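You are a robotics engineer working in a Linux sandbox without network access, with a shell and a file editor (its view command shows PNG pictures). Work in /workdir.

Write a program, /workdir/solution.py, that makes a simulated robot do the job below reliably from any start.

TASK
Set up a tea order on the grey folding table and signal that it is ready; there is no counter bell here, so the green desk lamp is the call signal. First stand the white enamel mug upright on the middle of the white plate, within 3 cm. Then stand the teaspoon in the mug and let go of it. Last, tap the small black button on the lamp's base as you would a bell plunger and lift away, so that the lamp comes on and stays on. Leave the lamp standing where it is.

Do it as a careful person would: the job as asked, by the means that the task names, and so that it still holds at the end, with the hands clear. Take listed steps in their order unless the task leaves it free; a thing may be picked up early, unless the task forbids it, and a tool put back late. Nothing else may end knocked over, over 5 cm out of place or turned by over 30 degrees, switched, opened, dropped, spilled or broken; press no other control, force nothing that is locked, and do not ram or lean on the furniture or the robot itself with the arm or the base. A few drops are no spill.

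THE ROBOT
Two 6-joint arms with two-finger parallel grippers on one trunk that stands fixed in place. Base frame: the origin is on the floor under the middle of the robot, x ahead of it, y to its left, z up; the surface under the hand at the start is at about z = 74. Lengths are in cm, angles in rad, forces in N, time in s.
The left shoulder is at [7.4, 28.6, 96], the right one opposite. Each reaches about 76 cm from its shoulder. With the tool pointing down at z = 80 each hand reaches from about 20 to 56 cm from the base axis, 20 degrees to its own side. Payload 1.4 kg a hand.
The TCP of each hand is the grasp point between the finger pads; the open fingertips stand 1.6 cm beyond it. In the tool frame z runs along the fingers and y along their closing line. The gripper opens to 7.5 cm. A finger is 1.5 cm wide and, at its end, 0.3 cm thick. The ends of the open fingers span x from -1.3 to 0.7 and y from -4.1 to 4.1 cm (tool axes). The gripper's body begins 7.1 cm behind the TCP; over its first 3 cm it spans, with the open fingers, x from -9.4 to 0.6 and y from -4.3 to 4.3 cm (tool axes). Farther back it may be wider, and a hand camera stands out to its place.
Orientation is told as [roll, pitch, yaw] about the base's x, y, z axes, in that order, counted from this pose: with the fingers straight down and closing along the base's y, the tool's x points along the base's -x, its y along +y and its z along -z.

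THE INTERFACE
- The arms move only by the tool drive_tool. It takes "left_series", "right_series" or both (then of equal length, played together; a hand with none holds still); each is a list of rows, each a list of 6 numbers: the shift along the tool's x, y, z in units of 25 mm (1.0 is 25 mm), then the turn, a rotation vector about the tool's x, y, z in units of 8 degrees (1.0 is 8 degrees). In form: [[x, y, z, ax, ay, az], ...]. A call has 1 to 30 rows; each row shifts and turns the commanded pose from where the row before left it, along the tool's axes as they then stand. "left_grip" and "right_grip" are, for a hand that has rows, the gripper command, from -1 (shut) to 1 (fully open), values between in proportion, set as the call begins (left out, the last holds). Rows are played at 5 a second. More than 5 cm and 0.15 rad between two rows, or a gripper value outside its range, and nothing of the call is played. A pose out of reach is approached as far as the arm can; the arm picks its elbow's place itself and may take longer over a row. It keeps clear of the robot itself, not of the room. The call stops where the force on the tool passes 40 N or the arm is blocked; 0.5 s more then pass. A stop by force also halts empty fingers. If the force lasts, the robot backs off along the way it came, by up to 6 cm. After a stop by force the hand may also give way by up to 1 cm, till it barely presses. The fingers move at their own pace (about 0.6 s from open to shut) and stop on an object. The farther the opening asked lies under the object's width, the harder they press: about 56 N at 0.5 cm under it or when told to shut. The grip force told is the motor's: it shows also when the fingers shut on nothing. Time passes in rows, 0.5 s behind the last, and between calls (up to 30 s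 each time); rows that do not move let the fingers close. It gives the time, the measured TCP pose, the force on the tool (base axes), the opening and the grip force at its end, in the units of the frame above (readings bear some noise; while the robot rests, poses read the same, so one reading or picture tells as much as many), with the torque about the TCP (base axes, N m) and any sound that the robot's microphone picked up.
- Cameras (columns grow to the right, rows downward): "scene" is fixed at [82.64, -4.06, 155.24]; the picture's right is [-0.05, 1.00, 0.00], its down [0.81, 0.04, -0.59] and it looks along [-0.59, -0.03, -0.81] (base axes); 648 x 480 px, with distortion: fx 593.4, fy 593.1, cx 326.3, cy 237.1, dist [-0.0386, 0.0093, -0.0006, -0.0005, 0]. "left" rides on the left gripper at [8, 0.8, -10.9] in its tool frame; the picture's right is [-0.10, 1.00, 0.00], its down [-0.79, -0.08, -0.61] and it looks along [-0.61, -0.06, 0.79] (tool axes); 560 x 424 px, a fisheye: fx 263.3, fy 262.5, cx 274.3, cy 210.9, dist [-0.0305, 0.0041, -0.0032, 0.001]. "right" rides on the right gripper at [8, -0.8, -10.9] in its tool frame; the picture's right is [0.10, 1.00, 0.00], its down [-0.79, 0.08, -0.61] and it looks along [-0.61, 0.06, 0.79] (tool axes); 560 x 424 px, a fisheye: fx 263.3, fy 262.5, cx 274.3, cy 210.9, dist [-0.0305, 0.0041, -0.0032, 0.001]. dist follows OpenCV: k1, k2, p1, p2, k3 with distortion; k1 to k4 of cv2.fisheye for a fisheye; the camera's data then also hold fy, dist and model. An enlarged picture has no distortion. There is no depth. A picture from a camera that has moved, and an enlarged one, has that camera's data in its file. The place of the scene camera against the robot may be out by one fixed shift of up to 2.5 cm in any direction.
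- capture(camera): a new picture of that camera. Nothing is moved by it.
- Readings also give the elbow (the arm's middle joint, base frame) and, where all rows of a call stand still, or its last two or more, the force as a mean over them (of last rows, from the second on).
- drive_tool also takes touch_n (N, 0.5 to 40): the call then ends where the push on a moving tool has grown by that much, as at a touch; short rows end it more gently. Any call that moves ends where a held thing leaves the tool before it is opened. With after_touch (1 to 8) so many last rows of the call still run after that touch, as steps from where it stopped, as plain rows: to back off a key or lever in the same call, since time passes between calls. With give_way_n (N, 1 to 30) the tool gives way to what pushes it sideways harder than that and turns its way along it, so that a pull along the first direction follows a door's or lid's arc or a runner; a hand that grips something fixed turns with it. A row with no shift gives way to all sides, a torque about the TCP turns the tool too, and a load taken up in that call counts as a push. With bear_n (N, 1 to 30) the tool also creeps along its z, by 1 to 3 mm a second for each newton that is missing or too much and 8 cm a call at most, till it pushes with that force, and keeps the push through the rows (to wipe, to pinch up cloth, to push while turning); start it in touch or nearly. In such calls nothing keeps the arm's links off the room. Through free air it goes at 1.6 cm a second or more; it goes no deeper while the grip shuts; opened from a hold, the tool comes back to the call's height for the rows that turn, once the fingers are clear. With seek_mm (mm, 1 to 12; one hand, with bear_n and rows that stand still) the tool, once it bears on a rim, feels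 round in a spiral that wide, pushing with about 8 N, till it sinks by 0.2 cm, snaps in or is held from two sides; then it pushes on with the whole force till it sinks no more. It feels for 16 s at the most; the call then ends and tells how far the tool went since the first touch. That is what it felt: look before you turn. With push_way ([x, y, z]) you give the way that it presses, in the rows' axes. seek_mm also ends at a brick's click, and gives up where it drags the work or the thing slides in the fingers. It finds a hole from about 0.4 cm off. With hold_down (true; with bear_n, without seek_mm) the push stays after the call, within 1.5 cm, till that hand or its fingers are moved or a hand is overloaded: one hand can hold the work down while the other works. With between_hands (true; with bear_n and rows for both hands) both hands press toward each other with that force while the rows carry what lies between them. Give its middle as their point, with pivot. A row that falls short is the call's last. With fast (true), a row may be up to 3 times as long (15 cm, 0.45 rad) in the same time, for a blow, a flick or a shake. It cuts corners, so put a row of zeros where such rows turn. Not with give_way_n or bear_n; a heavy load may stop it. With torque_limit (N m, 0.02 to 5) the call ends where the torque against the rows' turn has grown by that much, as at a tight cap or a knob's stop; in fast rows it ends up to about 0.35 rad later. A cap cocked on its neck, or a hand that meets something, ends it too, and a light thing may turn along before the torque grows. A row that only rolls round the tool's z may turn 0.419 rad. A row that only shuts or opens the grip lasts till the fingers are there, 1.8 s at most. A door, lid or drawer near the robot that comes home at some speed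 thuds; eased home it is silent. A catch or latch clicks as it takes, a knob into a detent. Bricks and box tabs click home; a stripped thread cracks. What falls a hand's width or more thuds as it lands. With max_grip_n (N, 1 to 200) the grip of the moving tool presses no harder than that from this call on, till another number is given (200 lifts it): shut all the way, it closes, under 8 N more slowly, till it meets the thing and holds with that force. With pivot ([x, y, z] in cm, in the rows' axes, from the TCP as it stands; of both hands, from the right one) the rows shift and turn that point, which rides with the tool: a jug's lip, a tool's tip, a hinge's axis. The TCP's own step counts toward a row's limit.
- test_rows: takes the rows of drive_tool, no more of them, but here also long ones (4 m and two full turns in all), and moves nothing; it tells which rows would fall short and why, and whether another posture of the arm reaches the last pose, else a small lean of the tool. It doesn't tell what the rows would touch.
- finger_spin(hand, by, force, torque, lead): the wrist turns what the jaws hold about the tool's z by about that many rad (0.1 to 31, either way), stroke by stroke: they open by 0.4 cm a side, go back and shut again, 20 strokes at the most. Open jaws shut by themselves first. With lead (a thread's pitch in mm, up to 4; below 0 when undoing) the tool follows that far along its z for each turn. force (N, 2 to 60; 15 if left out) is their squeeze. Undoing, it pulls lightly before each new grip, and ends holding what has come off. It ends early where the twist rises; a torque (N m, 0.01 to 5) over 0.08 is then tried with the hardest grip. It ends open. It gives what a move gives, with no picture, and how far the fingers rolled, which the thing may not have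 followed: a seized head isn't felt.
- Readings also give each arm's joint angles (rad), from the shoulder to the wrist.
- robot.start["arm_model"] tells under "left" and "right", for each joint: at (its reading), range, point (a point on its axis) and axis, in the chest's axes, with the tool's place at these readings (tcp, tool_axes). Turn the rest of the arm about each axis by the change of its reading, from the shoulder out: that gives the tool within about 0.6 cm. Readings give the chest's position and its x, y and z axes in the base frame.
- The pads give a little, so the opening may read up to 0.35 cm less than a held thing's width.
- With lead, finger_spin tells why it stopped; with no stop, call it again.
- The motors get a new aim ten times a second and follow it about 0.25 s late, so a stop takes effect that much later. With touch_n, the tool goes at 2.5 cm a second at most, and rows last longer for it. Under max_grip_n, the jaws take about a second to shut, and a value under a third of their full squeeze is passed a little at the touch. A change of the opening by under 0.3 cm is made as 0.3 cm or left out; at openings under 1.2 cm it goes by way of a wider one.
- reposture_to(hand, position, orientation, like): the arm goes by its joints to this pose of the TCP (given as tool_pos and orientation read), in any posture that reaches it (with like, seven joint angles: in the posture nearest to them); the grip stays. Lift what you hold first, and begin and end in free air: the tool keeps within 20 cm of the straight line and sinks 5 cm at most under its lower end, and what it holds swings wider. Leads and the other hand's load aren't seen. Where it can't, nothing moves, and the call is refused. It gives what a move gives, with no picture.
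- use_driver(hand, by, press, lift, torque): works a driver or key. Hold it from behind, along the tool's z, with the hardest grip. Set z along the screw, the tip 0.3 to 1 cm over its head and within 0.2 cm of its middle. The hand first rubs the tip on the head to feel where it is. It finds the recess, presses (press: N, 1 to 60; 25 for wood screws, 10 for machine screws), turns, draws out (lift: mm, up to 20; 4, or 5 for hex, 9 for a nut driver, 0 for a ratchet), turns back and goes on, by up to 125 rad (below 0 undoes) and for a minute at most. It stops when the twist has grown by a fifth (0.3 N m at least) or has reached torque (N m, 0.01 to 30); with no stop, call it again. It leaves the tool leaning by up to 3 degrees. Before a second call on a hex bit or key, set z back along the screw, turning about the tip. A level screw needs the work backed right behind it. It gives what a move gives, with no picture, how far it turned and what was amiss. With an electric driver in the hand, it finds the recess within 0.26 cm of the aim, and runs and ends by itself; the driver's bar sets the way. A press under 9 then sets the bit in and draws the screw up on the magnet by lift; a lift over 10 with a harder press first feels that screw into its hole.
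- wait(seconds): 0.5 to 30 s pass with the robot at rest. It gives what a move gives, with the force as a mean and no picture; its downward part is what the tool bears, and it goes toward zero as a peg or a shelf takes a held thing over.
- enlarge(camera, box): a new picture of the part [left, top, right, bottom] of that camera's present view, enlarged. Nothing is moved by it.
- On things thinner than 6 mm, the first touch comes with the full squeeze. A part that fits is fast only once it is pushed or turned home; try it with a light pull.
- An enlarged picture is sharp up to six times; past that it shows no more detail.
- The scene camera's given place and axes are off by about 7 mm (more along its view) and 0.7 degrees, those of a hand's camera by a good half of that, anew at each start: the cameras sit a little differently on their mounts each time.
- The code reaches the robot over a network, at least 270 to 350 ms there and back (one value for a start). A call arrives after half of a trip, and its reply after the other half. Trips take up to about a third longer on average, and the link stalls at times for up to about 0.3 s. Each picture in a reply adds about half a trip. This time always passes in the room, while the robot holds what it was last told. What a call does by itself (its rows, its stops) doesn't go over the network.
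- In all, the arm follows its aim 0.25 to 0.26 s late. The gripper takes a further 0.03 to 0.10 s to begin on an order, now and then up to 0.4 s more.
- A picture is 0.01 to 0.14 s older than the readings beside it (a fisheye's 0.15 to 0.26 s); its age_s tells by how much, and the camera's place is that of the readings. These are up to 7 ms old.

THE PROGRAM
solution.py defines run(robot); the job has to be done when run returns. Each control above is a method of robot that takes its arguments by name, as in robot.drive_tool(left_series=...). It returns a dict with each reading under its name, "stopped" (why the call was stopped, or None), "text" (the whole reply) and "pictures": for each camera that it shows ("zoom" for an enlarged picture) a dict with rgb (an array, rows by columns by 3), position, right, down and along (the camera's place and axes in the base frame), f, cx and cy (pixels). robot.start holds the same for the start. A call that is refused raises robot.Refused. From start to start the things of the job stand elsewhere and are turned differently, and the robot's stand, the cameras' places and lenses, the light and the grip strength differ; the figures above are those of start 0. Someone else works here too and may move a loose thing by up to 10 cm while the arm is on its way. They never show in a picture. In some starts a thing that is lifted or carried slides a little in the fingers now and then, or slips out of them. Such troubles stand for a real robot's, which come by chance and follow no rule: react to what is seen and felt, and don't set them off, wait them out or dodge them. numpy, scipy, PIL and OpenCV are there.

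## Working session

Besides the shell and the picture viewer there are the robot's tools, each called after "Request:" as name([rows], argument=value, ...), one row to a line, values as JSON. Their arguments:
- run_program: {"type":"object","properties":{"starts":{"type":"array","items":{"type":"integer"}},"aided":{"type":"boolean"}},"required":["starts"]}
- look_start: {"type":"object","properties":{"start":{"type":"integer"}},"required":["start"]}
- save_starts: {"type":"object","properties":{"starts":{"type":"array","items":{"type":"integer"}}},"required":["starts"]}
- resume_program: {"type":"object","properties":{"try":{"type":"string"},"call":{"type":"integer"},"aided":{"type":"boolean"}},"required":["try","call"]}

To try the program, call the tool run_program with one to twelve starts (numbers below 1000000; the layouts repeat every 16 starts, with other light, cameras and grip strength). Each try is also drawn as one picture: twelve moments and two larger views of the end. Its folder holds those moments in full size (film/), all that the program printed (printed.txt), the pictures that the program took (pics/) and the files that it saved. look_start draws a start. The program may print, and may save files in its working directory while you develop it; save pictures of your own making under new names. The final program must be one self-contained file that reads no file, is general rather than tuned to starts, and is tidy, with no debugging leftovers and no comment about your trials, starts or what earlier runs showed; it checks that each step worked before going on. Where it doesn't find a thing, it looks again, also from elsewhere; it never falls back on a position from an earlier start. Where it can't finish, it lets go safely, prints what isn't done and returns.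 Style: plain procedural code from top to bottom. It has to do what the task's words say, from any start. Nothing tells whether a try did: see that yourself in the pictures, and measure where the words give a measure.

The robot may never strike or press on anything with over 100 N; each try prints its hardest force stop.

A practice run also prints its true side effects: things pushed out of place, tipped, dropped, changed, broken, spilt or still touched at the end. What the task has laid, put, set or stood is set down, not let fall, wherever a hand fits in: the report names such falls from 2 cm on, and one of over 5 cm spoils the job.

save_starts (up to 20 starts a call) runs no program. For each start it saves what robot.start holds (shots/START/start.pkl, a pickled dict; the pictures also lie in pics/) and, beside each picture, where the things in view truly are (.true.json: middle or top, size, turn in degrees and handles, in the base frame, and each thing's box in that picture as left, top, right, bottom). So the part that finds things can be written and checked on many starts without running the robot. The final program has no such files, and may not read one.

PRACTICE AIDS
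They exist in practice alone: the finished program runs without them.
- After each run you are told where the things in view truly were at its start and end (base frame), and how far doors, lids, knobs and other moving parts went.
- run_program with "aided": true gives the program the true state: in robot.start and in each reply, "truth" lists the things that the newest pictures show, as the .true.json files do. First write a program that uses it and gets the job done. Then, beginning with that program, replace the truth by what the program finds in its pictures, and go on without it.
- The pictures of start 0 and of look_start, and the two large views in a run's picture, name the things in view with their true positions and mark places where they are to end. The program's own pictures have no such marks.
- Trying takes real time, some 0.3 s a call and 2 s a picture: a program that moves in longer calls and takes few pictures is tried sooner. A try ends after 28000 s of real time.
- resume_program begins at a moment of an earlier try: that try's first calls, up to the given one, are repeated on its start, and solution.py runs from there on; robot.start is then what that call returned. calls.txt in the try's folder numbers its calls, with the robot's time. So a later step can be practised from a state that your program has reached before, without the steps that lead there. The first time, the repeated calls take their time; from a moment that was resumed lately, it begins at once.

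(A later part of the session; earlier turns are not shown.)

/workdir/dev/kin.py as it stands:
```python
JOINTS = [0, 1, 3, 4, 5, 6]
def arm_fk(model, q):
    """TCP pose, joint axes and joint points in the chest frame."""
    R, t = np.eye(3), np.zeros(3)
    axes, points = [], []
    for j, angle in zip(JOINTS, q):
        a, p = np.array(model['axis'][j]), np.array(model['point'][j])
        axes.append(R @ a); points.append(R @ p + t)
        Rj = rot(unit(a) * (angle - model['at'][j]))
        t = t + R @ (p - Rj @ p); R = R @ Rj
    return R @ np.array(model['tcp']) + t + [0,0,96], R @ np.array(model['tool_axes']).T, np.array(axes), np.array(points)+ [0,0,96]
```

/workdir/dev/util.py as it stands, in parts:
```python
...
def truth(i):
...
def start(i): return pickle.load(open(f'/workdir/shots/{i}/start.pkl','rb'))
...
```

```bash
cd /workdir; ls -la . src dev runs; cat src/1_head.py src/2_arm.py
```

```text
.:
total 44
drwxr-xr-x  8 agent agent 4096 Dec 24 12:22 .
drwxr-xr-x 22 root  root  4096 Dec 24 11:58 ..
drwxr-xr-x  2 agent agent 4096 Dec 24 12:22 dev
drwxr-xr-x  2 agent agent 4096 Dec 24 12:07 pics
drwxr-xr-x 10 agent agent 4096 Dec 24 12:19 runs
drwxr-xr-x 22 agent agent 4096 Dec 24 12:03 shots
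-rw-r--r--  1 agent agent 8603 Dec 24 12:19 solution.py
drwxr-xr-x  2 agent agent 4096 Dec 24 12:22 src
drwxr-xr-x  3 agent agent 4096 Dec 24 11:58 start0

dev:
total 87928
drwxr-xr-x 2 agent agent     4096 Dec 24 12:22 .
drwxr-xr-x 8 agent agent     4096 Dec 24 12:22 ..
-rw-r--r-- 1 agent agent      982 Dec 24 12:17 a_calib.py
-rw-r--r-- 1 agent agent     1164 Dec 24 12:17 a_calib2.py
-rw-r--r-- 1 agent agent     1936 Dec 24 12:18 a_calib3.py
-rw-r--r-- 1 agent agent     4604 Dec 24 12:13 arm.py
-rw-r--r-- 1 agent agent     2204 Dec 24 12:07 base.py
-rw-r--r-- 1 agent agent 89957774 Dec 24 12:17 calib_obs.pkl
-rw-r--r-- 1 agent agent      569 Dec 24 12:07 kin.py
-rw-r--r-- 1 agent agent      291 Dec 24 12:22 load.py
-rwxr-xr-x 1 agent agent      155 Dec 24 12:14 mk.sh
-rw-r--r-- 1 agent agent      714 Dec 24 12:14 motion.py
-rw-r--r-- 1 agent agent     1874 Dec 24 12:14 p_calib.py
-rw-r--r-- 1 agent agent     1118 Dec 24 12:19 p_close.py
-rw-r--r-- 1 agent agent     7040 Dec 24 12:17 rings.py
-rw-r--r-- 1 agent agent     1722 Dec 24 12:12 scene_fix.pkl
-rw-r--r-- 1 agent agent     1145 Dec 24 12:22 t1.py
-rw-r--r-- 1 agent agent     1523 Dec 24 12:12 util.py

runs:
total 40
drwxr-xr-x 10 agent agent 4096 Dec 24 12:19 .
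drwxr-xr-x  8 agent agent 4096 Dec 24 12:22 ..
drwxr-xr-x  4 agent agent 4096 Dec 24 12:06 002_start12
drwxr-xr-x  4 agent agent 4096 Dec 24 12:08 003_start8
drwxr-xr-x  4 agent agent 4096 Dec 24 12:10 004_start8
drwxr-xr-x  4 agent agent 4096 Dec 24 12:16 005_start15
drwxr-xr-x  4 agent agent 4096 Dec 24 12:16 005_start2
drwxr-xr-x  4 agent agent 4096 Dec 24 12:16 005_start7
drwxr-xr-x  4 agent agent 4096 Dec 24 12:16 005_start9
drwxr-xr-x  4 agent agent 4096 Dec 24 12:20 006_start9

src:
total 40
drwxr-xr-x 2 agent agent  4096 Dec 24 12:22 .
drwxr-xr-x 8 agent agent  4096 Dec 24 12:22 ..
-rw-r--r-- 1 agent agent  4492 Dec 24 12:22 1_head.py
-rw-r--r-- 1 agent agent  4304 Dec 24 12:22 2_arm.py
-rw-r--r-- 1 agent agent 11283 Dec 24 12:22 3_see.py
-rw-r--r-- 1 agent agent   161 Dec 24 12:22 5_move.py
"""Tea order: mug onto the plate, teaspoon into the mug, then tap the lamp on.

Lengths are in cm. A pose is [x, y, z, heading, pitch, roll] with angles in degrees;
a positive pitch leans the fingers toward the heading.
"""
import cv2
import numpy as np
from scipy.optimize import least_squares
from scipy.spatial.transform import Rotation

UP = np.array([0.0, 0.0, 1.0])
TABLE = 74.0

# The robot.
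SIDE = {'left': 1.0, 'right': -1.0}
OTHER = {'left': 'right', 'right': 'left'}
TOOL_DOWN = np.diag([-1.0, 1.0, -1.0])
UPPER_ARM, FOREARM, WRIST_LINK = 26.4, 25.22, 7.38
WRIST_TO_TCP = np.array([4.33, 0.0, 16.7])
JOINT_MIN = np.array([-2.5, -1.5, 0.24, -1.536, -1.536, -2.059])
JOINT_MAX = np.array([2.5, 2.0, 3.054, 1.536, 1.536, 2.059])
CAMERA_IN_TOOL = np.array([8.0, 0.0, -10.9])
FULL_OPENING = 7.5
# Balls (x, y from the pad, z, radius) that fill one finger, tip first.
FINGER = [(-0.3, 0.15, 1.0, 0.6), (0.1, 0.4, -1.0, 0.6), (-1.2, 0.4, -1.0, 0.6), (0.0, 0.9, -3.0, 0.8),
          (-2.4, 0.7, -3.0, 0.7), (-0.2, 1.7, -5.0, 0.9), (-4.5, 0.9, -5.0, 0.8), (-0.2, 2.6, -6.8, 0.9),
          (-4.5, 1.6, -6.8, 0.9), (-8.4, 1.1, -6.6, 0.9)]
FINGER_END_BALLS = 10
# Balls (x, y, z, radius) that fill the gripper's body, its motor and the camera on its bracket.
PALM = [(x, y, -8.4, 1.4) for x in (-8.3, -4.4, -0.5) for y in (-3.2, 0.0, 3.2)] + [
    (-8.3, 0, -11.0, 1.8), (-4.3, 0, -12.0, 3.2), (-4.3, 0, -15.5, 3.2),
    (2.0, 0, -13.0, 1.0), (5.0, 0, -12.4, 1.0), (8.6, 0, -11.7, 2.2)]

# The things: radius and height above the table of the rim by which each is seen.
RIM = {'plate': (9.95, 1.9), 'mug': (4.15, 7.8)}
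PLATE_FLOOR = 0.7
MUG_FLOOR = 0.5
# Points (from the mug's axis, below its rim) along the outer part of its handle.
HANDLE = np.array([(5.4, 0.7), (6.2, 0.9), (6.9, 1.5), (7.3, 2.5), (7.1, 3.5), (6.5, 4.4)])
# The lamp in its own frame, as cones (from, to, radius, radius): foot, stem and neck, shade.
LAMP_FOOT = ((0, 0, 0), (0, 0, 2.2), 8.8, 8.3)
LAMP_NECK = [((0, 5.4, 0), (0, 5.4, 14), 1.2, 1.0), ((0, 5.6, 13.5), (0.8, 0.3, 20.8), 1.0, 1.0),
             ((0.8, 0.5, 20.6), (2.2, -4.6, 24.6), 1.0, 1.0)]
LAMP_SHADE = [((2.3, -4.6, 29.2), (3.2, -8.2, 24.6), 2.5, 2.8), ((3.2, -8.2, 24.6), (3.7, -10.2, 22.0), 3.0, 4.4),
              ((3.7, -10.2, 22.0), (4.6, -13.5, 17.7), 4.4, 5.3)]
BUTTON_ON_LAMP = np.array([-5.0, 2.0, 2.5])
BUTTON_TOP = 3.0
# The teaspoon as it lies, from its middle toward the bowl: (place, height, half width).
SPOON = np.array([(-6.6, 0.15, 0.45), (-5.5, 0.2, 0.48), (-4.5, 0.3, 0.45), (-3.5, 0.45, 0.4), (-2.5, 0.6, 0.35),
                  (-1.5, 0.8, 0.3), (-0.5, 0.95, 0.25), (0.5, 1.15, 0.2), (1.5, 1.25, 0.2),
                  (3.2, 0.9, 1.1), (4.0, 0.8, 1.4), (4.8, 0.8, 1.45), (5.6, 0.8, 1.3), (6.3, 0.8, 0.95)])
SPOON_HALF = 7.0


class GiveUp(Exception):
    """A step that cannot be done."""


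# ---------------------------------------------------------------- geometry

def turn(vector):
    return cv2.Rodrigues(np.asarray(vector, float))[0]


def unit(v):
    return v / np.linalg.norm(v, axis=-1, keepdims=True)


def level(degrees):
    """Level unit vectors with these headings."""
    a = np.radians(degrees)
    return np.stack([np.cos(a), np.sin(a), np.zeros_like(a)], -1)


def heading_of(v):
    return np.degrees(np.arctan2(v[..., 1], v[..., 0]))


def wrap(degrees):
    return (degrees + 180.0) % 360.0 - 180.0


def grid(*ranges):
    """Every combination of the ranges, one to a row."""
    return np.stack(np.meshgrid(*ranges, indexing='ij'), -1).reshape(-1, len(ranges)).astype(float)


def axes_of(poses):
    angles = np.asarray(poses, float)[..., [5, 4, 3]] * [1, -1, 1]
    return Rotation.from_euler('xyz', angles, degrees=True).as_matrix() @ TOOL_DOWN


def poses_with(point_in_tool, place, heading, pitch):
    """The poses that bring a point of the tool to a place."""
    heading, pitch = np.broadcast_arrays(np.asarray(heading, float), pitch)
    angles = np.stack([heading, pitch, np.zeros_like(heading)], -1)
    R = axes_of(np.concatenate([angles, angles], -1))
    return np.concatenate([place - np.einsum('...ij,...j->...i', R, point_in_tool), angles], -1)


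def shifted(poses, by):
    poses = np.array(poses, float)
    poses[..., :3] += by
    return poses


def between(a, b, step=2.5, degrees=6.0):
    """Poses from just after a up to b."""
    n = np.ceil(max(np.linalg.norm(b[:3] - a[:3]) / step, np.linalg.norm(b[3:] - a[3:]) / degrees, 1))
    return np.linspace(a, b, int(n) + 1)[1:]


# ---------------------------------------------------------------- the arm and what it must keep clear of

def solve_arm(hand, P, R):
    """For tool places P and axes R: the room left to the joint limits, and each joint's axis and point."""
    root = np.array([6.0, 30.0 * SIDE[hand], 96.0])
    wrist, z = P - R @ WRIST_TO_TCP, R[:, :, 2]
    swing = heading_of(wrist - root)
    out, side = level(swing), level(swing + 90)
    lean = np.arctan2((z * out).sum(1), -z[:, 2])
    along = np.sin(lean)[:, None] * out - np.cos(lean)[:, None] * UP
    front = np.cross(along, side)
    shoulder, knuckle = root + 2.0 * out, wrist - WRIST_LINK * along
    r, h = ((knuckle - shoulder) * out).sum(1), knuckle[:, 2] - root[2]
    bend = np.arccos(np.clip((r * r + h * h - UPPER_ARM ** 2 - FOREARM ** 2) / (2 * UPPER_ARM * FOREARM), -1, 1))
    lift = np.arctan2(r, h) - np.arctan2(FOREARM * np.sin(bend), UPPER_ARM + FOREARM * np.cos(bend))
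    elbow = shoulder + UPPER_ARM * (np.sin(lift)[:, None] * out + np.cos(lift)[:, None] * UP)
    q = np.c_[np.radians(swing), lift, bend + 0.24, np.pi - lean - lift - bend - 0.24,
              np.arcsin(np.clip((z * side).sum(1), -1, 1)),
              np.arctan2(-(R[:, :, 1] * front).sum(1), -(R[:, :, 0] * front).sum(1))]
    room = np.minimum(q - JOINT_MIN, JOINT_MAX - q)
    room[:, 2] = np.minimum(room[:, 2], (UPPER_ARM + FOREARM - np.hypot(r, h)) / 10)
    return (room.min(1), np.stack([UP + 0 * out, side, side, side, front, z], 1),
            np.stack([root + 0 * out, shoulder, elbow, knuckle, wrist, wrist], 1))


def joint_error(hand, P, R, error):
    """The shift and turn of the tool that six joint offsets and a height offset bring about."""
    _, axes, points = solve_arm(hand, P, R)
    return error[:6] @ np.cross(axes, P[:, None] - points) + error[6] * UP, error[:6] @ axes


def arm_balls(hand, poses, opening):
    """Balls that fill the hand and forearm at each pose, their radii, and the room to the joint limits."""
    P, R = poses[:, :3], axes_of(poses)
    room, axes, points = solve_arm(hand, P, R)
    own = np.array([(x, s * (opening / 2 + y), z, r) for x, y, z, r in FINGER for s in (-1, 1)] + PALM)
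    links = [points[:, 2] + t * (points[:, 3] - points[:, 2]) for t in np.linspace(0, 1, 6)]
    links += [points[:, 4], points[:, 4] + 4.0 * axes[:, 4]]
    X = np.concatenate([P[:, None] + np.einsum('nij,bj->nbi', R, own[:, :3]), np.stack(links, 1)], 1)
    return X, np.r_[own[:, 3], np.full(len(links), 4.2)], room


def cone_gap(X, a, b, radius_a, radius_b):
    """How far points lie outside a solid cone with flat ends."""
    a, b = np.asarray(a, float), np.asarray(b, float)
    length = np.linalg.norm(b - a)
    s = (X - a) @ (b - a) / length
    radius = radius_a + (radius_b - radius_a) * np.clip(s / length, 0, 1)
    off, end = np.sqrt(np.maximum(((X - a) ** 2).sum(-1) - s * s, 0)) - radius, np.maximum(-s, s - length)
    return np.hypot(np.maximum(off, 0), np.maximum(end, 0)) + np.minimum(np.maximum(off, end), 0)


def lamp_point(lamp, point):
    """A point of the lamp's own frame in the base frame; lamp is [x, y, heading]."""
    return np.array([lamp[0], lamp[1], TABLE]) + np.asarray(point) @ turn(np.radians(lamp[2]) * UP).T


def gaps_to_things(X, world):
    """The distance of points from each thing that is known."""
    gaps = {'table': X[..., 2] - TABLE,
            'trunk': np.hypot(np.maximum(X[..., 0] - 17.0, 0), np.maximum(X[..., 2] - 86.0, 0))}
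    if 'plate' in world:
        gaps['plate'] = cone_gap(X, world['plate'] - 2 * UP, world['plate'], 10.0, 10.0)
    if 'mug' in world:
        mug = world['mug']
        gaps['mug'] = cone_gap(X, mug - 8 * UP, mug + 0.2 * UP, 4.1, 4.3)
        if 'handle' in world:
            loop, across = mug + 5.2 * level(world['handle']) - 3 * UP, 0.7 * level(world['handle'] + 90)
            gaps['handle'] = cone_gap(X, loop - across, loop + across, 2.4, 2.4)
        if 'spoon stands' in world:
            gaps['spoon'] = cone_gap(X, mug, mug + 4.5 * UP, 4.5, 6.5)
    if 'lamp' in world:
        L = (X - lamp_point(world['lamp'], (0, 0, 0))) @ turn(np.radians(world['lamp'][2]) * UP)
        gaps['foot'] = cone_gap(L, *LAMP_FOOT)
        gaps['lamp'] = np.min([cone_gap(L, *part) for part in LAMP_NECK + LAMP_SHADE], 0) - 1.0
    return gaps
```

```bash
cd /workdir; cat src/3_see.py src/5_move.py dev/load.py dev/t1.py dev/motion.py
```

```text
# ---------------------------------------------------------------- pictures

def project(pic, X):
    """The pixels at which a picture shows points."""
    x, y, z = np.moveaxis((X - pic['position']) @ pic['axes'].T, -1, 0)
    k = pic['dist']
    if pic['model'] == 'fisheye':
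        r = np.hypot(x, y) + 1e-9
        angle = np.arctan2(r, z)
        a2 = np.minimum(angle * angle, 2.0)
        scale = angle * (1 + a2 * (k[0] + a2 * (k[1] + a2 * (k[2] + a2 * k[3])))) / r
        u, v = x * scale, y * scale
    else:
        u, v = x / np.maximum(z, 1.0), y / np.maximum(z, 1.0)
        r2 = np.minimum(u * u + v * v, 2.0)
        scale = 1 + r2 * (k[0] + r2 * (k[1] + r2 * k[4]))
        u, v = (u * scale + 2 * k[2] * u * v + k[3] * (r2 + 2 * u * u),
                v * scale + 2 * k[3] * u * v + k[2] * (r2 + 2 * v * v))
    return np.stack([pic['f'] * u + pic['cx'], pic['fy'] * v + pic['cy']], -1)


def prepare(raw, camera, reading):
    """A picture with its maps of brightness, warmth and greenness, placed as the robot tells."""
    log = np.log(cv2.GaussianBlur(raw['rgb'].astype(np.float32), (0, 0), 0.7) + 8)
    red, green, blue = log[..., 0], log[..., 1], log[..., 2]
    pic = {'camera': camera, 'f': raw['f'], 'fy': raw.get('fy', raw['f']), 'cx': raw['cx'], 'cy': raw['cy'],
           'model': raw.get('model'), 'dist': raw.get('dist', np.zeros(5)),
           'position': np.array(raw['position'], float), 'axes': np.array([raw['right'], raw['down'], raw['along']]),
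           'maps': np.dstack([log.mean(2), red - blue, green - (red + blue) / 2])}
    pic['told'] = pic['position'], pic['axes']
    if camera in SIDE:
        pose = read_pose(reading, camera)
        pic['tool'], pic['opening'] = (pose[:3], axes_of(pose)), reading[camera + '_opening']
    return pic


def corrected(pic, errors):
    """The picture with its camera where the calibration puts it."""
    position, axes = pic['told']
    error = errors[pic['camera']]
    if pic['camera'] == 'scene':
        return dict(pic, position=position + error[:3], axes=axes @ turn(error[3:]).T)
    P, R = pic['tool']
    shift, spin = joint_error(pic['camera'], P[None], R[None], error)
    spin = turn(spin[0])
    return dict(pic, position=P + shift[0] + spin @ (position + R @ error[7:10] - P),
                axes=axes @ (spin @ turn(R @ error[10:])).T, hand=(P + shift[0], spin @ R))


def at_pixels(image, px):
    """Values of an image at any array of pixels."""
    n = px[..., 0].size
    flat = np.resize(px.astype(np.float32), (n // 1024 + 1, 1024, 2))
    values = cv2.remap(image, flat, None, cv2.INTER_LINEAR, borderMode=cv2.BORDER_REPLICATE)
    return values.reshape((-1,) + image.shape[2:])[:n].reshape(px.shape[:-1] + image.shape[2:])


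def in_view(pic, px):
    return ((px > 3) & (px < np.array(pic['maps'].shape[1::-1]) - 4)).all(-1)


def top_view(pic, centre, half, cell):
    """The maps resampled on a level square, with x along the rows and y along the columns."""
    steps = np.arange(-half, half + 1) * cell
    X = (grid(steps, steps, [0]) + centre).reshape(len(steps), len(steps), 3)
    return at_pixels(pic['maps'], project(pic, X)), X


def pixels_per_cm(pic, X):
    return pic['f'] / np.linalg.norm(X - pic['position'], axis=-1)


# ---------------------------------------------------------------- the rims of plate and mug

def vote_for_rim(pic, kind, centre, reach):
    """The place within reach of centre where a level rim of this kind fits the picture best."""
    radius, cell = RIM[kind][0], 0.35
    slack = 0.12 * radius
    half, pad = int(reach / cell), int((radius + slack) / cell) + 4
    view, X = top_view(pic, centre, half + pad, cell)
    votes = np.zeros((2 * half + 1, 2 * half + 1))
    for u in level(np.arange(0, 360, 11.25)):
        gap = max(0.45, 2.2 / np.linalg.norm(project(pic, centre + u) - project(pic, centre))) / cell
        inner, outer = (cv2.warpAffine(view, np.array([[1, 0, s * gap * u[1]], [0, 1, s * gap * u[0]]]),
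                                       view.shape[:2], borderMode=cv2.BORDER_REPLICATE) for s in (1, -1))
        if kind == 'mug':
            edge = (np.minimum(inner[..., 0], outer[..., 0]) - view[..., 0]) / 0.3
            edge = np.minimum(edge, 1) * np.clip((inner[..., 1] - view[..., 1]) / 0.05, 0, 1)
        else:
            step = inner - outer
            edge = np.minimum(step[..., 1] / 0.1, step[..., 0] / 0.1 + 1) * (step[..., 1] < 0.3)
        edge = np.clip(edge, 0, 1) * (np.abs(inner[..., 2]) < 0.15)
        best = 0
        for off in np.arange(-slack, slack + 0.01, 0.3):
            i, j = np.round(pad + u[:2] * (radius + off) / cell).astype(int)
            best = np.maximum(best, edge[i:i + len(votes), j:j + len(votes)] * (1 - 0.25 * abs(off) / slack))
        votes += best
    i, j = np.unravel_index(votes.argmax(), votes.shape)
    return X[pad + i, pad + j]


def rim_points(kind, rim):
    """Points round a rim, which is given as its centre and its turn about x and y."""
    return rim[:3] + RIM[kind][0] * level(np.arange(0, 360, 5)) @ turn([rim[3], rim[4], 0]).T


def rim_edges(pic, kind, rim, span):
    """Search across an expected rim: which of its points show an edge, at which pixel, and the way across."""
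    X = rim_points(kind, rim)
    px = project(pic, X)
    across = unit((np.roll(px, -1, 0) - np.roll(px, 1, 0))[:, ::-1] * [1, -1] + 1e-9)
    across *= np.sign(((px - px.mean(0)) * across).sum())
    scale = pixels_per_cm(pic, X)[:, None]
    width = np.maximum(0.4 * scale, 2.2)
    steps = np.linspace(-1, 1, 61) * np.maximum(span * scale, 2.5)

    def beside(off):
        return at_pixels(pic['maps'], px[:, None] + (steps + off)[..., None] * across[:, None])

    inner, middle, outer = beside(-width), beside(0), beside(width)
    if kind == 'mug':
        edge = (np.minimum(inner, outer) - middle)[..., 0] / 0.4
        edge *= np.maximum(inner, outer)[..., 1] > middle[..., 1] + 0.02
    else:
        step = beside(-1.3) - beside(1.3)
        edge = np.minimum(step[..., 0], 1.0) / 0.4 + step[..., 1] / 0.15
        edge *= (np.abs(inner[..., 2]) < 0.15) & ((inner - outer)[..., 0] > -0.15)
    top = edge.max(1)
    near = np.abs(steps - np.take_along_axis(steps, edge.argmax(1)[:, None], 1)) < width
    weight = np.clip(edge - 0.6 * top[:, None], 0, None) * near
    px = px + across * ((weight * steps).sum(1) / (weight.sum(1) + 1e-9))[:, None]
    which = np.flatnonzero((top > 0.3) & in_view(pic, px))
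    return which, px[which], across[which]


def fit_rim(pics, kind, rim, leeway):
    """Fit a rim to pictures, starting from rim and straying from it by about leeway.

    Gives the rim, the share of it that each picture shows, and the edges found in each.
    """
    expected, radius = np.array(rim, float), RIM[kind][0]
    for span in (0.5 + 0.1 * radius, 0.3 + 0.06 * radius, 0.5, 0.35):
        edges = [rim_edges(pic, kind, rim, span) for pic in pics]

        def misfits(rim):
            X = rim_points(kind, rim)
            return [((project(pic, X[which]) - px) * across).sum(1) for pic, (which, px, across) in zip(pics, edges)]

        rim = least_squares(lambda r: np.concatenate(misfits(r) + [(r - expected) / leeway]), rim,
                            loss='cauchy', f_scale=2 * span, max_nfev=20).x
    near = [np.abs(m) < max(0.8, 0.1 * pixels_per_cm(pic, rim[:3])) for pic, m in zip(pics, misfits(rim))]
    edges = [tuple(part[good] for part in edge) for edge, good in zip(edges, near)]
    return rim, np.array([good.sum() / 72 for good in near]), edges


def standing_rim(kind, place):
    return np.array([place[0], place[1], TABLE + RIM[kind][1], 0.0, 0.0])


# ---------------------------------------------------------------- the lamp and its button

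def lamp_surface():
    """Points just inside the green surfaces of the lamp, in its own frame."""
    ring = level(np.arange(0, 360, 30))
    points = [8.3 * ring + 0.9 * UP, 8.3 * level(np.arange(15, 360, 30)) + 0.9 * UP, 4.0 * ring[::2] + 2 * UP]
    for a, b, _, radius in LAMP_SHADE:
        axis = unit(np.subtract(b, a))
        u = unit(np.cross(axis, UP))
        points.append(b - 0.4 * axis + (radius - 0.4) * ring[:, :2] @ [u, np.cross(axis, u)])
    return np.vstack(points + [LAMP_SHADE[0][0]])


def find_lamp(pics):
    """The lamp's [x, y, heading] that puts most of its surface on green, or None."""
    surface = lamp_surface()
    greens = [((pic['maps'][..., 2] > 0.2) & (pic['maps'][..., 1] > 0.25)).astype(np.float32) for pic in pics]
    tries = grid(np.arange(25, 85, 3.0), np.arange(-45, 45, 3.0), np.arange(-180, 180, 30))
    for step in (3.0, 1.2, 0.5, 0.2):
        c, s = level(tries[:, 2, None])[..., 0], level(tries[:, 2, None])[..., 1]
        X = np.stack([tries[:, :1] + c * surface[:, 0] - s * surface[:, 1],
                      tries[:, 1:2] + s * surface[:, 0] + c * surface[:, 1], TABLE + surface[:, 2] + 0 * c], -1)
        shares = []
        for pic, green in zip(pics, greens):
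            px = project(pic, X)
            soft = cv2.GaussianBlur(green, (0, 0), 0.5 * step * pixels_per_cm(pic, X.mean((0, 1))))
            shares.append((at_pixels(soft, px) * in_view(pic, px)).mean(1))
        best = np.sum(shares, 0).argmax()
        lamp = tries[best]
        around = np.linspace(-1.2, 1.2, 7) * step
        tries = lamp + grid(around, around, 7 * around)
    return lamp if np.max(shares, 0)[best] > 0.3 else None


def find_button(pic, near, reach):
    """Where the picture shows a dark spot of the button's size ringed by green, or None."""
    cell = 0.08
    view, X = top_view(pic, near, int(reach / cell), cell)
    green = view[..., 2] > 0.25
    if green.mean() < 0.1:
        return None
    dull = (view[..., 2] < 0.5 * np.median(view[..., 2][green])).astype(np.uint8)
    count, labels, stats, _ = cv2.connectedComponentsWithStats(dull)
    for k in range(1, count):
        left, top, width, height, area = stats[k]
        inside = min(left, top) > 0 and max(left + width, top + height) < len(view)
        if inside and 1.5 < area * cell ** 2 < 6.5 and max(width, height) * cell < 4.0:
            if np.median(view[..., 0][labels == k]) < np.median(view[..., 0][green]):
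                return X[labels == k].mean(0)
    return None


# ---------------------------------------------------------------- calibration

def fingertip_in_tool(opening, side):
    return np.array([0.2, side * (opening / 2 + 0.15), 1.5])


def find_fingertip(pic, side):
    """The pixel of the tip of an open finger, where it stands dark against something light."""
    P, R = pic['tool']
    u, v = project(pic, P + R @ fingertip_in_tool(pic['opening'], side)).astype(int)
    patch = pic['maps'][v - 30:v + 46, u - 30:u + 31, 0]
    dark, light = np.percentile(patch[-12:], 15), np.median(patch[:20])
    if light - dark < 0.4:
        return None
    finger = cv2.morphologyEx((patch < (dark + light) / 2).astype(np.uint8), cv2.MORPH_OPEN, np.ones((3, 3)))
    _, labels, stats, _ = cv2.connectedComponentsWithStats(finger)
    k = np.bincount(labels[-1], finger[-1]).argmax()
    rows, columns = np.nonzero(labels == k)
    tip = rows <= rows.min() + 2
    if k == 0 or rows.min() == 0 or tip.sum() > 24:
        return None
    return np.array([u - 30 + columns[tip].mean(), v - 30 + rows.min()])


def read_pose(reading, hand):
    roll, pitch, yaw = np.degrees(reading[hand + '_orientation'])
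    return np.r_[reading[hand + '_tool_pos'], yaw, -pitch, roll]
import sys,glob; sys.path.insert(0,'/workdir/dev')
from util import load_pic,truth,start,dots,circ,pickle,os,json
from util import grid as sheet
for _f in sorted(glob.glob('/workdir/src/[0-9]_*.py')): exec(compile(open(_f).read(),_f,'exec'))
np.set_printoptions(linewidth=200,suppress=True)
from load import *
import time
D={(h,sd):[] for h in SIDE for sd in (-1,1)}
for i in range(20):
    s=start(i);T=truth(i); pics=[prepare(s['pictures'][c],c,s) for c in ('scene','left','right')]
    t=time.time(); L=find_lamp(pics); t=time.time()-t
    out=f"{i} lamp {(L-np.r_[T['desk lamp']['centre'][:2],0]).round(1)} {t:.1f}s"
    for p in pics:
        out+=' |'+p['camera'][0]
        for k,n in (('plate','side plate'),('mug','enamel mug')):
            c=vote_for_rim(p,k,standing_rim(k,[50,-5])[:3],32)
            rim,sh,e=fit_rim([p],k,np.r_[c,0,0],np.array([3,3,2,.08,.08]))
            out+=f" {np.linalg.norm(rim[:2]-T[n]['centre'][:2]):4.1f}/{sh[0]:.2f}"
        b=find_button(p,lamp_point(L,BUTTON_ON_LAMP),7)
        out+=' b  - ' if b is None else f" b{np.linalg.norm(b[:2]-T['lamp button']['centre'][:2]):4.1f}"
        if p['camera'] in SIDE:
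            for sd in (-1,1):
                f=find_fingertip(p,sd); P,R=p['tool']
                if f is not None: D[p['camera'],sd].append(f-project(p,P+R@fingertip_in_tool(7.5,sd)))
    print(out)
for k,v in D.items(): print(k,len(v),np.mean(v,0).round(1),np.std(v,0).round(1))
from arm import *
def axes(poses):
    p = np.asarray(poses, float)
    return Rot.from_euler('xyz', np.stack([p[..., 5], -p[..., 4], p[..., 3]], -1), degrees=True).as_matrix() @ DOWN
def read_pose(r, hand):
    roll, pitch, yaw = np.degrees(r[hand + '_orientation'])
    return np.r_[r[hand + '_tool_pos'], yaw, -pitch, roll]
def between(a, b, step=2.5, turn=6.5):
    n = int(np.ceil(max(np.linalg.norm(b[:3] - a[:3]) / step, np.linalg.norm(b[3:] - a[3:]) / turn, 1)))
    return np.linspace(a, b, n + 1)[1:]
def to_rows(poses):
    R = axes(poses)
    return [[float(v) for v in np.r_[R[i].T @ (poses[i + 1, :3] - poses[i, :3]) / 2.5, rotvec(R[i].T @ R[i + 1]) / np.radians(8)]] for i in range(len(poses) - 1)]
```

```bash
cd /workdir; cat dev/util.py dev/p_calib.py dev/p_close.py dev/a_calib3.py; ls runs/005_start2 runs/006_start9 pics; cat shots/0/pics/000_scene.true.json | head -80; nproc; free -g
```

```text
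import json,pickle,glob,os,sys,numpy as np,cv2
sys.path.insert(0,'/workdir/dev')
def load_pic(png):
    p=json.load(open(png[:-4]+'.json'))
    for k in ('position','right','down','along','dist'):
        if k in p: p[k]=np.array(p[k],float)
    p['rgb']=cv2.imread(png)[:,:,::-1].copy()
    return p
def truth(i):
    T={}
    for j in (i%16,i%16+16):
      for c in ['left','right','scene']:
        f=f'/workdir/shots/{j}/pics/000_{c}.true.json'
        if os.path.exists(f):
            for t in json.load(open(f))['things']: T[t['name']]=t
    if 'desk lamp' not in T:
        b=T['lamp button']['centre']; T['desk lamp']={'centre':[b[0]+5,b[1]-2,80.8]}
    T['enamel mug']['centre'][1]+=1.55
    return T
def start(i): return pickle.load(open(f'/workdir/shots/{i}/start.pkl','rb'))
def grid(ims,n,path,size=None):
    if size: ims=[cv2.resize(i,size,interpolation=cv2.INTER_AREA) for i in ims]
    ims=[i if i.ndim==3 else cv2.cvtColor(i,cv2.COLOR_GRAY2RGB) for i in ims]
    h=max(i.shape[0] for i in ims); w=max(i.shape[1] for i in ims)
    out=np.zeros((h*((len(ims)+n-1)//n),w*n,3),np.uint8)
    for k,i in enumerate(ims): out[k//n*h:k//n*h+i.shape[0],k%n*w:k%n*w+i.shape[1]]=i
    cv2.imwrite(path,out[:,:,::-1])
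def dots(im,px,col=(255,0,0),r=0):
    for u,v in np.asarray(px).reshape(-1,2):
        if abs(u)<5000 and abs(v)<5000: cv2.circle(im,(int(round(u)),int(round(v))),r,col,-1)
def circ(c,r,n=90):
    a=np.linspace(0,2*np.pi,n,endpoint=False); return np.array(c,float)+r*np.c_[np.cos(a),np.sin(a),0*a]
import pickle
def run(robot):
    s=robot.start; log=[]; T={t['name']:t for t in s['truth']}
    W=dict(plate=np.array(T['side plate']['centre']),mug=np.array(T['enamel mug']['centre'][:2]+[82])+[0,1.55,0],handle=np.array([0,-1.,0]),lamp=np.array(T['lamp button']['centre'][:2]+[74])+[5,-2,0])
    cmd={h:read_pose(s,h) for h in SIDE}
    def go(h,p,**k):
        path=np.vstack([cmd[h],between(cmd[h],np.array(p,float))])
        for i in range(0,len(path)-1,30): r=robot.drive_tool(**{h+'_series':to_rows(path[i:i+31])},**k)
        cmd[h]=path[-1]; print(h,np.round(p),(read_pose(r,h)-p).round(1),r['stopped']); return r
    rng=np.random.default_rng(1)
    go('left',[30,35,98,0,10,0]); go('right',[30,-40,98,0,10,0])
    for h in SIDE:
        home=cmd[h].copy(); n=0; tries=0
        r=go(h,home,**{h+'_grip':1}); log.append((h,r,robot.capture(camera=h)['pictures'][h]))
        r=go(h,home,**{h+'_grip':-1});r=go(h,home); log.append((h,r,robot.capture(camera=h)['pictures'][h]))
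        while n<12 and tries<20000:
            tries+=1
            p=np.r_[rng.uniform([25,-30,83],[60,30,100]),rng.uniform(-100,100),rng.uniform(-25,50),0]
            if p[1]*SIDE[h]<-15: continue
            R=axes(p); cam=p[:3]+R@[8,0,-10.9]
            def vis(X):
                d=R.T@(X-cam); al=d@[-.61,0,.79]; u=d[1]/al; v=d@[-.79,0,-.61]/al
                return al>0 and abs(u)<0.85 and -0.7<v<0.25 and (v<-0.15 or abs(u)>0.3)
            if not(vis(W['plate']) and (vis(W['mug']) or vis(W['lamp']+[-5,2,3]))): continue
            path=np.vstack([between(cmd[h],p),between(p,home)])
            c,room=clearance(h,path[:,:3],axes(path),0,W)
            if c.min()<4 or room.min()<0.1: continue
            r=go(h,p); r=robot.wait(seconds=0.5); log.append((h,r,robot.capture(camera=h)['pictures'][h])); n+=1
        go(h,home)
    pickle.dump((s,log),open('log.pkl','wb'))
import pickle
def run(robot):
    s=robot.start; log=[]
    cmd={h:read_pose(s,h) for h in SIDE}
    def go(h,p,**k):
        path=np.vstack([cmd[h],between(cmd[h],np.array(p,float))])
        for i in range(0,len(path)-1,30): r=robot.drive_tool(**{h+'_series':to_rows(path[i:i+31])},**k)
        cmd[h]=path[-1]; return robot.wait(seconds=0.5)
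    def zoom(h,X,w):
        p=robot.capture(camera=h)['pictures'][h]; u,v=project(p,X); u=np.clip(u,w,559-w); v=np.clip(v,w,423-w)
        z=robot.enlarge(camera=h,box=[int(u-w),int(v-w),int(u+w),int(v+w)])['pictures']['zoom']; log.append((p,z))
    go('left',[30,30,95,0,10,0]); go('right',[45,-25,92,0,30,0])
    go('right',[48,-21,84,0,45,0]); zoom('right',[58,-16,78],80)
    go('right',[52,-18,90,0,20,0]); zoom('right',[58,-16,78],80)
    go('left',[36,16,80,15,45,0],left_grip=1); zoom('left',[41.9,15.6,74.7],110)
    go('left',[44,16,86,15,0,0]); zoom('left',[41.9,15.6,74.7],110)
    go('left',[53,17,84,0,40,0]); zoom('left',[59.2,17.3,76.7],60)
    go('left',[50,17,79.5,0,45,0]); zoom('left',[59.2,17.3,76.7],60)
    pickle.dump((s,log),open('log.pkl','wb'))
import sys; sys.path.insert(0,'/workdir/dev')
from rings import *; from util import *; from motion import *
exec(open('dev/kin.py').read())
A=pickle.load(open('dev/calib_obs.pkl','rb')); np.set_printoptions(linewidth=200,suppress=True)
for i,(s,obs) in A.items():
  T=truth(i)
  C={'plate':np.r_[T['side plate']['centre'][:2],75.9],'mug':np.r_[T['enamel mug']['centre'][:2],81.8]}; B=np.r_[T['lamp button']['centre'][:2],76.5]
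  for hand in SIDE:
    V=[]
    for h,r,p,o in obs:
        if h!=hand or 'plate' not in o or p['position'][2]<90: continue
        o={k:v for k,v in o.items() if k=='button' or v['share']>0.7}
        P,R=pose_of(r,h); q=[r[h+'_joint angles'][j] for j in JOINTS]; _,_,ax,pt=arm_fk(s['arm_model'][h],q)
        com=[(pt[1]+pt[2])/2,(pt[2]+pt[3])/2,pt[3],P+R@[-4.3,0,-11]]; m=[1.2,1.0,0.7,0.9]
        tau=np.array([sum(mm*np.cross(c-pt[j],-UP)@ax[j] for c,mm,k in zip(com,m,[1,2,3,5]) if k>=j) for j in range(6)])*0.0981
        V.append((p,P,R,ax,pt,{k:rays(p,o[k]['px']) for k in C if k in o},o.get('button'),tau))
    def cam(v,x):
        p,P,R,ax,pt,E,b,tau=v; dq=x[:6]+x[12:18]*tau
        w=dq@ax; t=dq@np.cross(ax,P-pt)
        q=moved(p,np.r_[R@x[6:9],R@x[9:12]]); return moved(q,np.r_[t,w],P), rot(w)@rot(R@x[9:12])
    def res(x,sc):
        rr=[]
        for v in V:
            q,Rw=cam(v,x)
            rr+=[ring_misfit(q['position'],v[5][k]@Rw.T,C[k],UP,RING[k][0])*263/3 for k in v[5]]
            if v[6] is not None: rr.append((project(q,B)-v[6]))
        return np.concatenate(rr+[x[:6]/.05,x[6:9]/.3,x[9:12]/.006,x[12:]/sc])
    for sc in (1e-6,.005):
        f=least_squares(res,np.zeros(18),args=(sc,),loss='soft_l1',x_scale=np.r_[[.01]*6,[.3]*3,[.01]*3,[sc]*6]); x=f.x
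        print(i,hand[0],'dq',np.degrees(x[:6]).round(1),'mount',x[6:9].round(2),np.degrees(x[9:12]).round(1),'comp',np.degrees(x[13:17]).round(2),'med px %.2f p90 %.2f'%tuple(3*np.percentile(np.abs(f.fun),[50,90])))
pics:
a.png
m0.png
m1.png
m2.png
m3.png

runs/005_start2:
calls.txt
film
film.png
log.pkl
pics
printed.txt
solution.py

runs/006_start9:
calls.txt
film
film.png
log.pkl
pics
printed.txt
solution.py
{"time_s": 0.0, "things": [{"name": "enamel mug", "centre": [54.6, -20.8, 78.0], "size": [11.8, 8.6, 8.0], "yaw": -90.0, "tilt": 0, "foot_top_z": [74.0, 82.0], "handles": [[54.6, -26.5, 79.1]], "box": [176, 351, 265, 432]}, {"name": "side plate", "centre": [34.6, -20.0, 75.0], "size": [20.0, 19.7, 2.0], "yaw": -73.0, "tilt": 0, "foot_top_z": [74.0, 76.0], "box": [184, 226, 311, 334]}, {"name": "teaspoon", "centre": [23.9, 15.1, 74.7], "size": [14.0, 2.9, 1.4], "yaw": -93.0, "tilt": 0, "foot_top_z": [74.0, 75.4], "handles": [[24.0, 17.0, 74.7]], "box": [422, 225, 505, 241]}, {"name": "lamp button", "centre": [54.2, 12.3, 76.6], "handles": [[54.2, 12.3, 77.0]], "moves": "slides", "axis": [0.0, 0.0, -1.0], "now": -0.0, "shut_open": [0.0, 0.3], "box": [460, 397, 471, 409]}, {"name": "lamp gooseneck", "centre": [60.7, 8.2, 96.7], "moves": "turns", "axis": [0.0, 0.0, 1.0], "pivot": [60.0, 10.6, 94.8], "now": -0.0, "shut_open": [-70.0, 70.0], "box": [459, 386, 488, 399]}, {"name": "lamp neck", "centre": [59.5, 13.7, 91.3], "moves": "turns", "axis": [1.0, 0.0, 0.0], "pivot": [59.2, 15.7, 87.5], "now": 0.2, "shut_open": [-35.0, 30.0], "box": [484, 388, 522, 417]}, {"name": "lamp shade", "centre": [62.7, 1.4, 97.9], "handles": [[62.1, 3.5, 100.7]], "moves": "turns", "axis": [1.0, 0.0, 0.0], "pivot": [61.4, 5.7, 98.6], "now": 0.0, "shut_open": [-50.0, 40.0], "box": [312, 354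, 461, 483]}, {"name": "desk lamp", "centre": [59.2, 10.3, 80.8], "size": [17.6, 17.6, 13.5], "yaw": -90.0, "tilt": 0, "foot_top_z": [74.0, 87.5], "box": [391, 383, 521, 483]}]}2
               total        used        free      shared  buff/cache   available
Mem:               3           0           3           0           0           3
Swap:              0           0           0
```

View /workdir/start0/pics/000_scene.png

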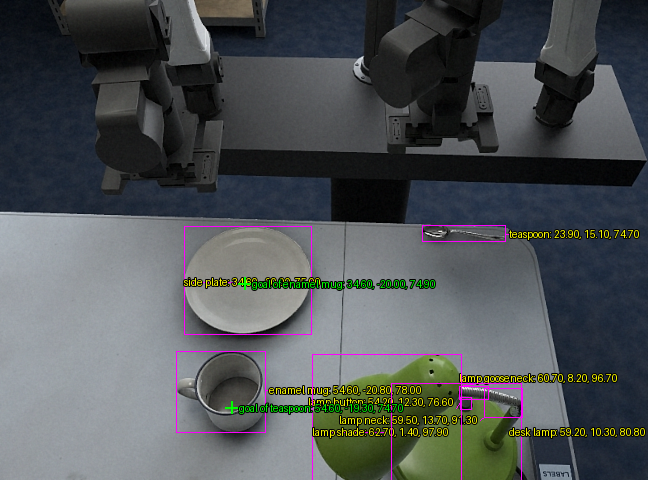

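View /workdir/start0/pics/000_left.png

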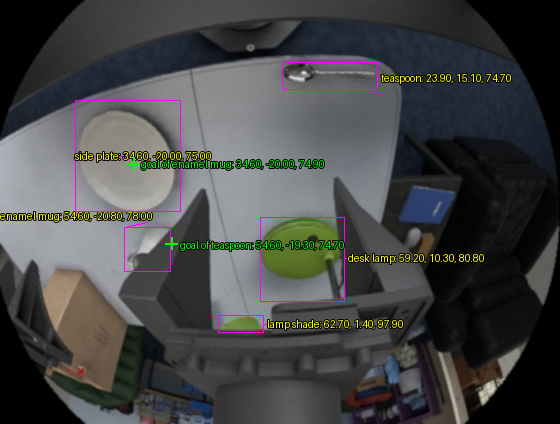

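```bash
cd /workdir; cat > dev/t0.py <<'E'
from load import *
for i in range(16):
    T=truth(i); s=start(i)
    print(i,'mug',np.round(T['enamel mug']['centre'][:2],1),'plate',T['side plate']['centre'][:2],'spoon',T['teaspoon']['centre'][:2],T['teaspoon']['yaw'],'lamp',T['desk lamp']['centre'][:2],'L',np.round(s['left_tool_pos']),'R',np.round(s['right_tool_pos']),'cam',np.round(s['pictures']['scene']['position']))
s,log=pickle.load(open('runs/006_start9/log.pkl','rb'))
ims=[]
for p,z in log: ims+= [p['rgb'],z['rgb']]
print([z['rgb'].shape for p,z in log])
sheet(ims,4,'pics/a.png',(480,380))
E
cd dev && cd .. && PYTHONPATH=dev python3 dev/t0.py
```

```text
Traceback (most recent call last):
  File "/workdir/dev/t0.py", line 1, in <module>
    from load import *
  File "/workdir/dev/load.py", line 2, in <module>
    from util import load_pic,truth,start,dots,circ,pickle,os,json
  File "/workdir/dev/util.py", line 1, in <module>
    import json,pickle,glob,os,sys,numpy as np,cv2
ModuleNotFoundError: No module named 'cv2'
```

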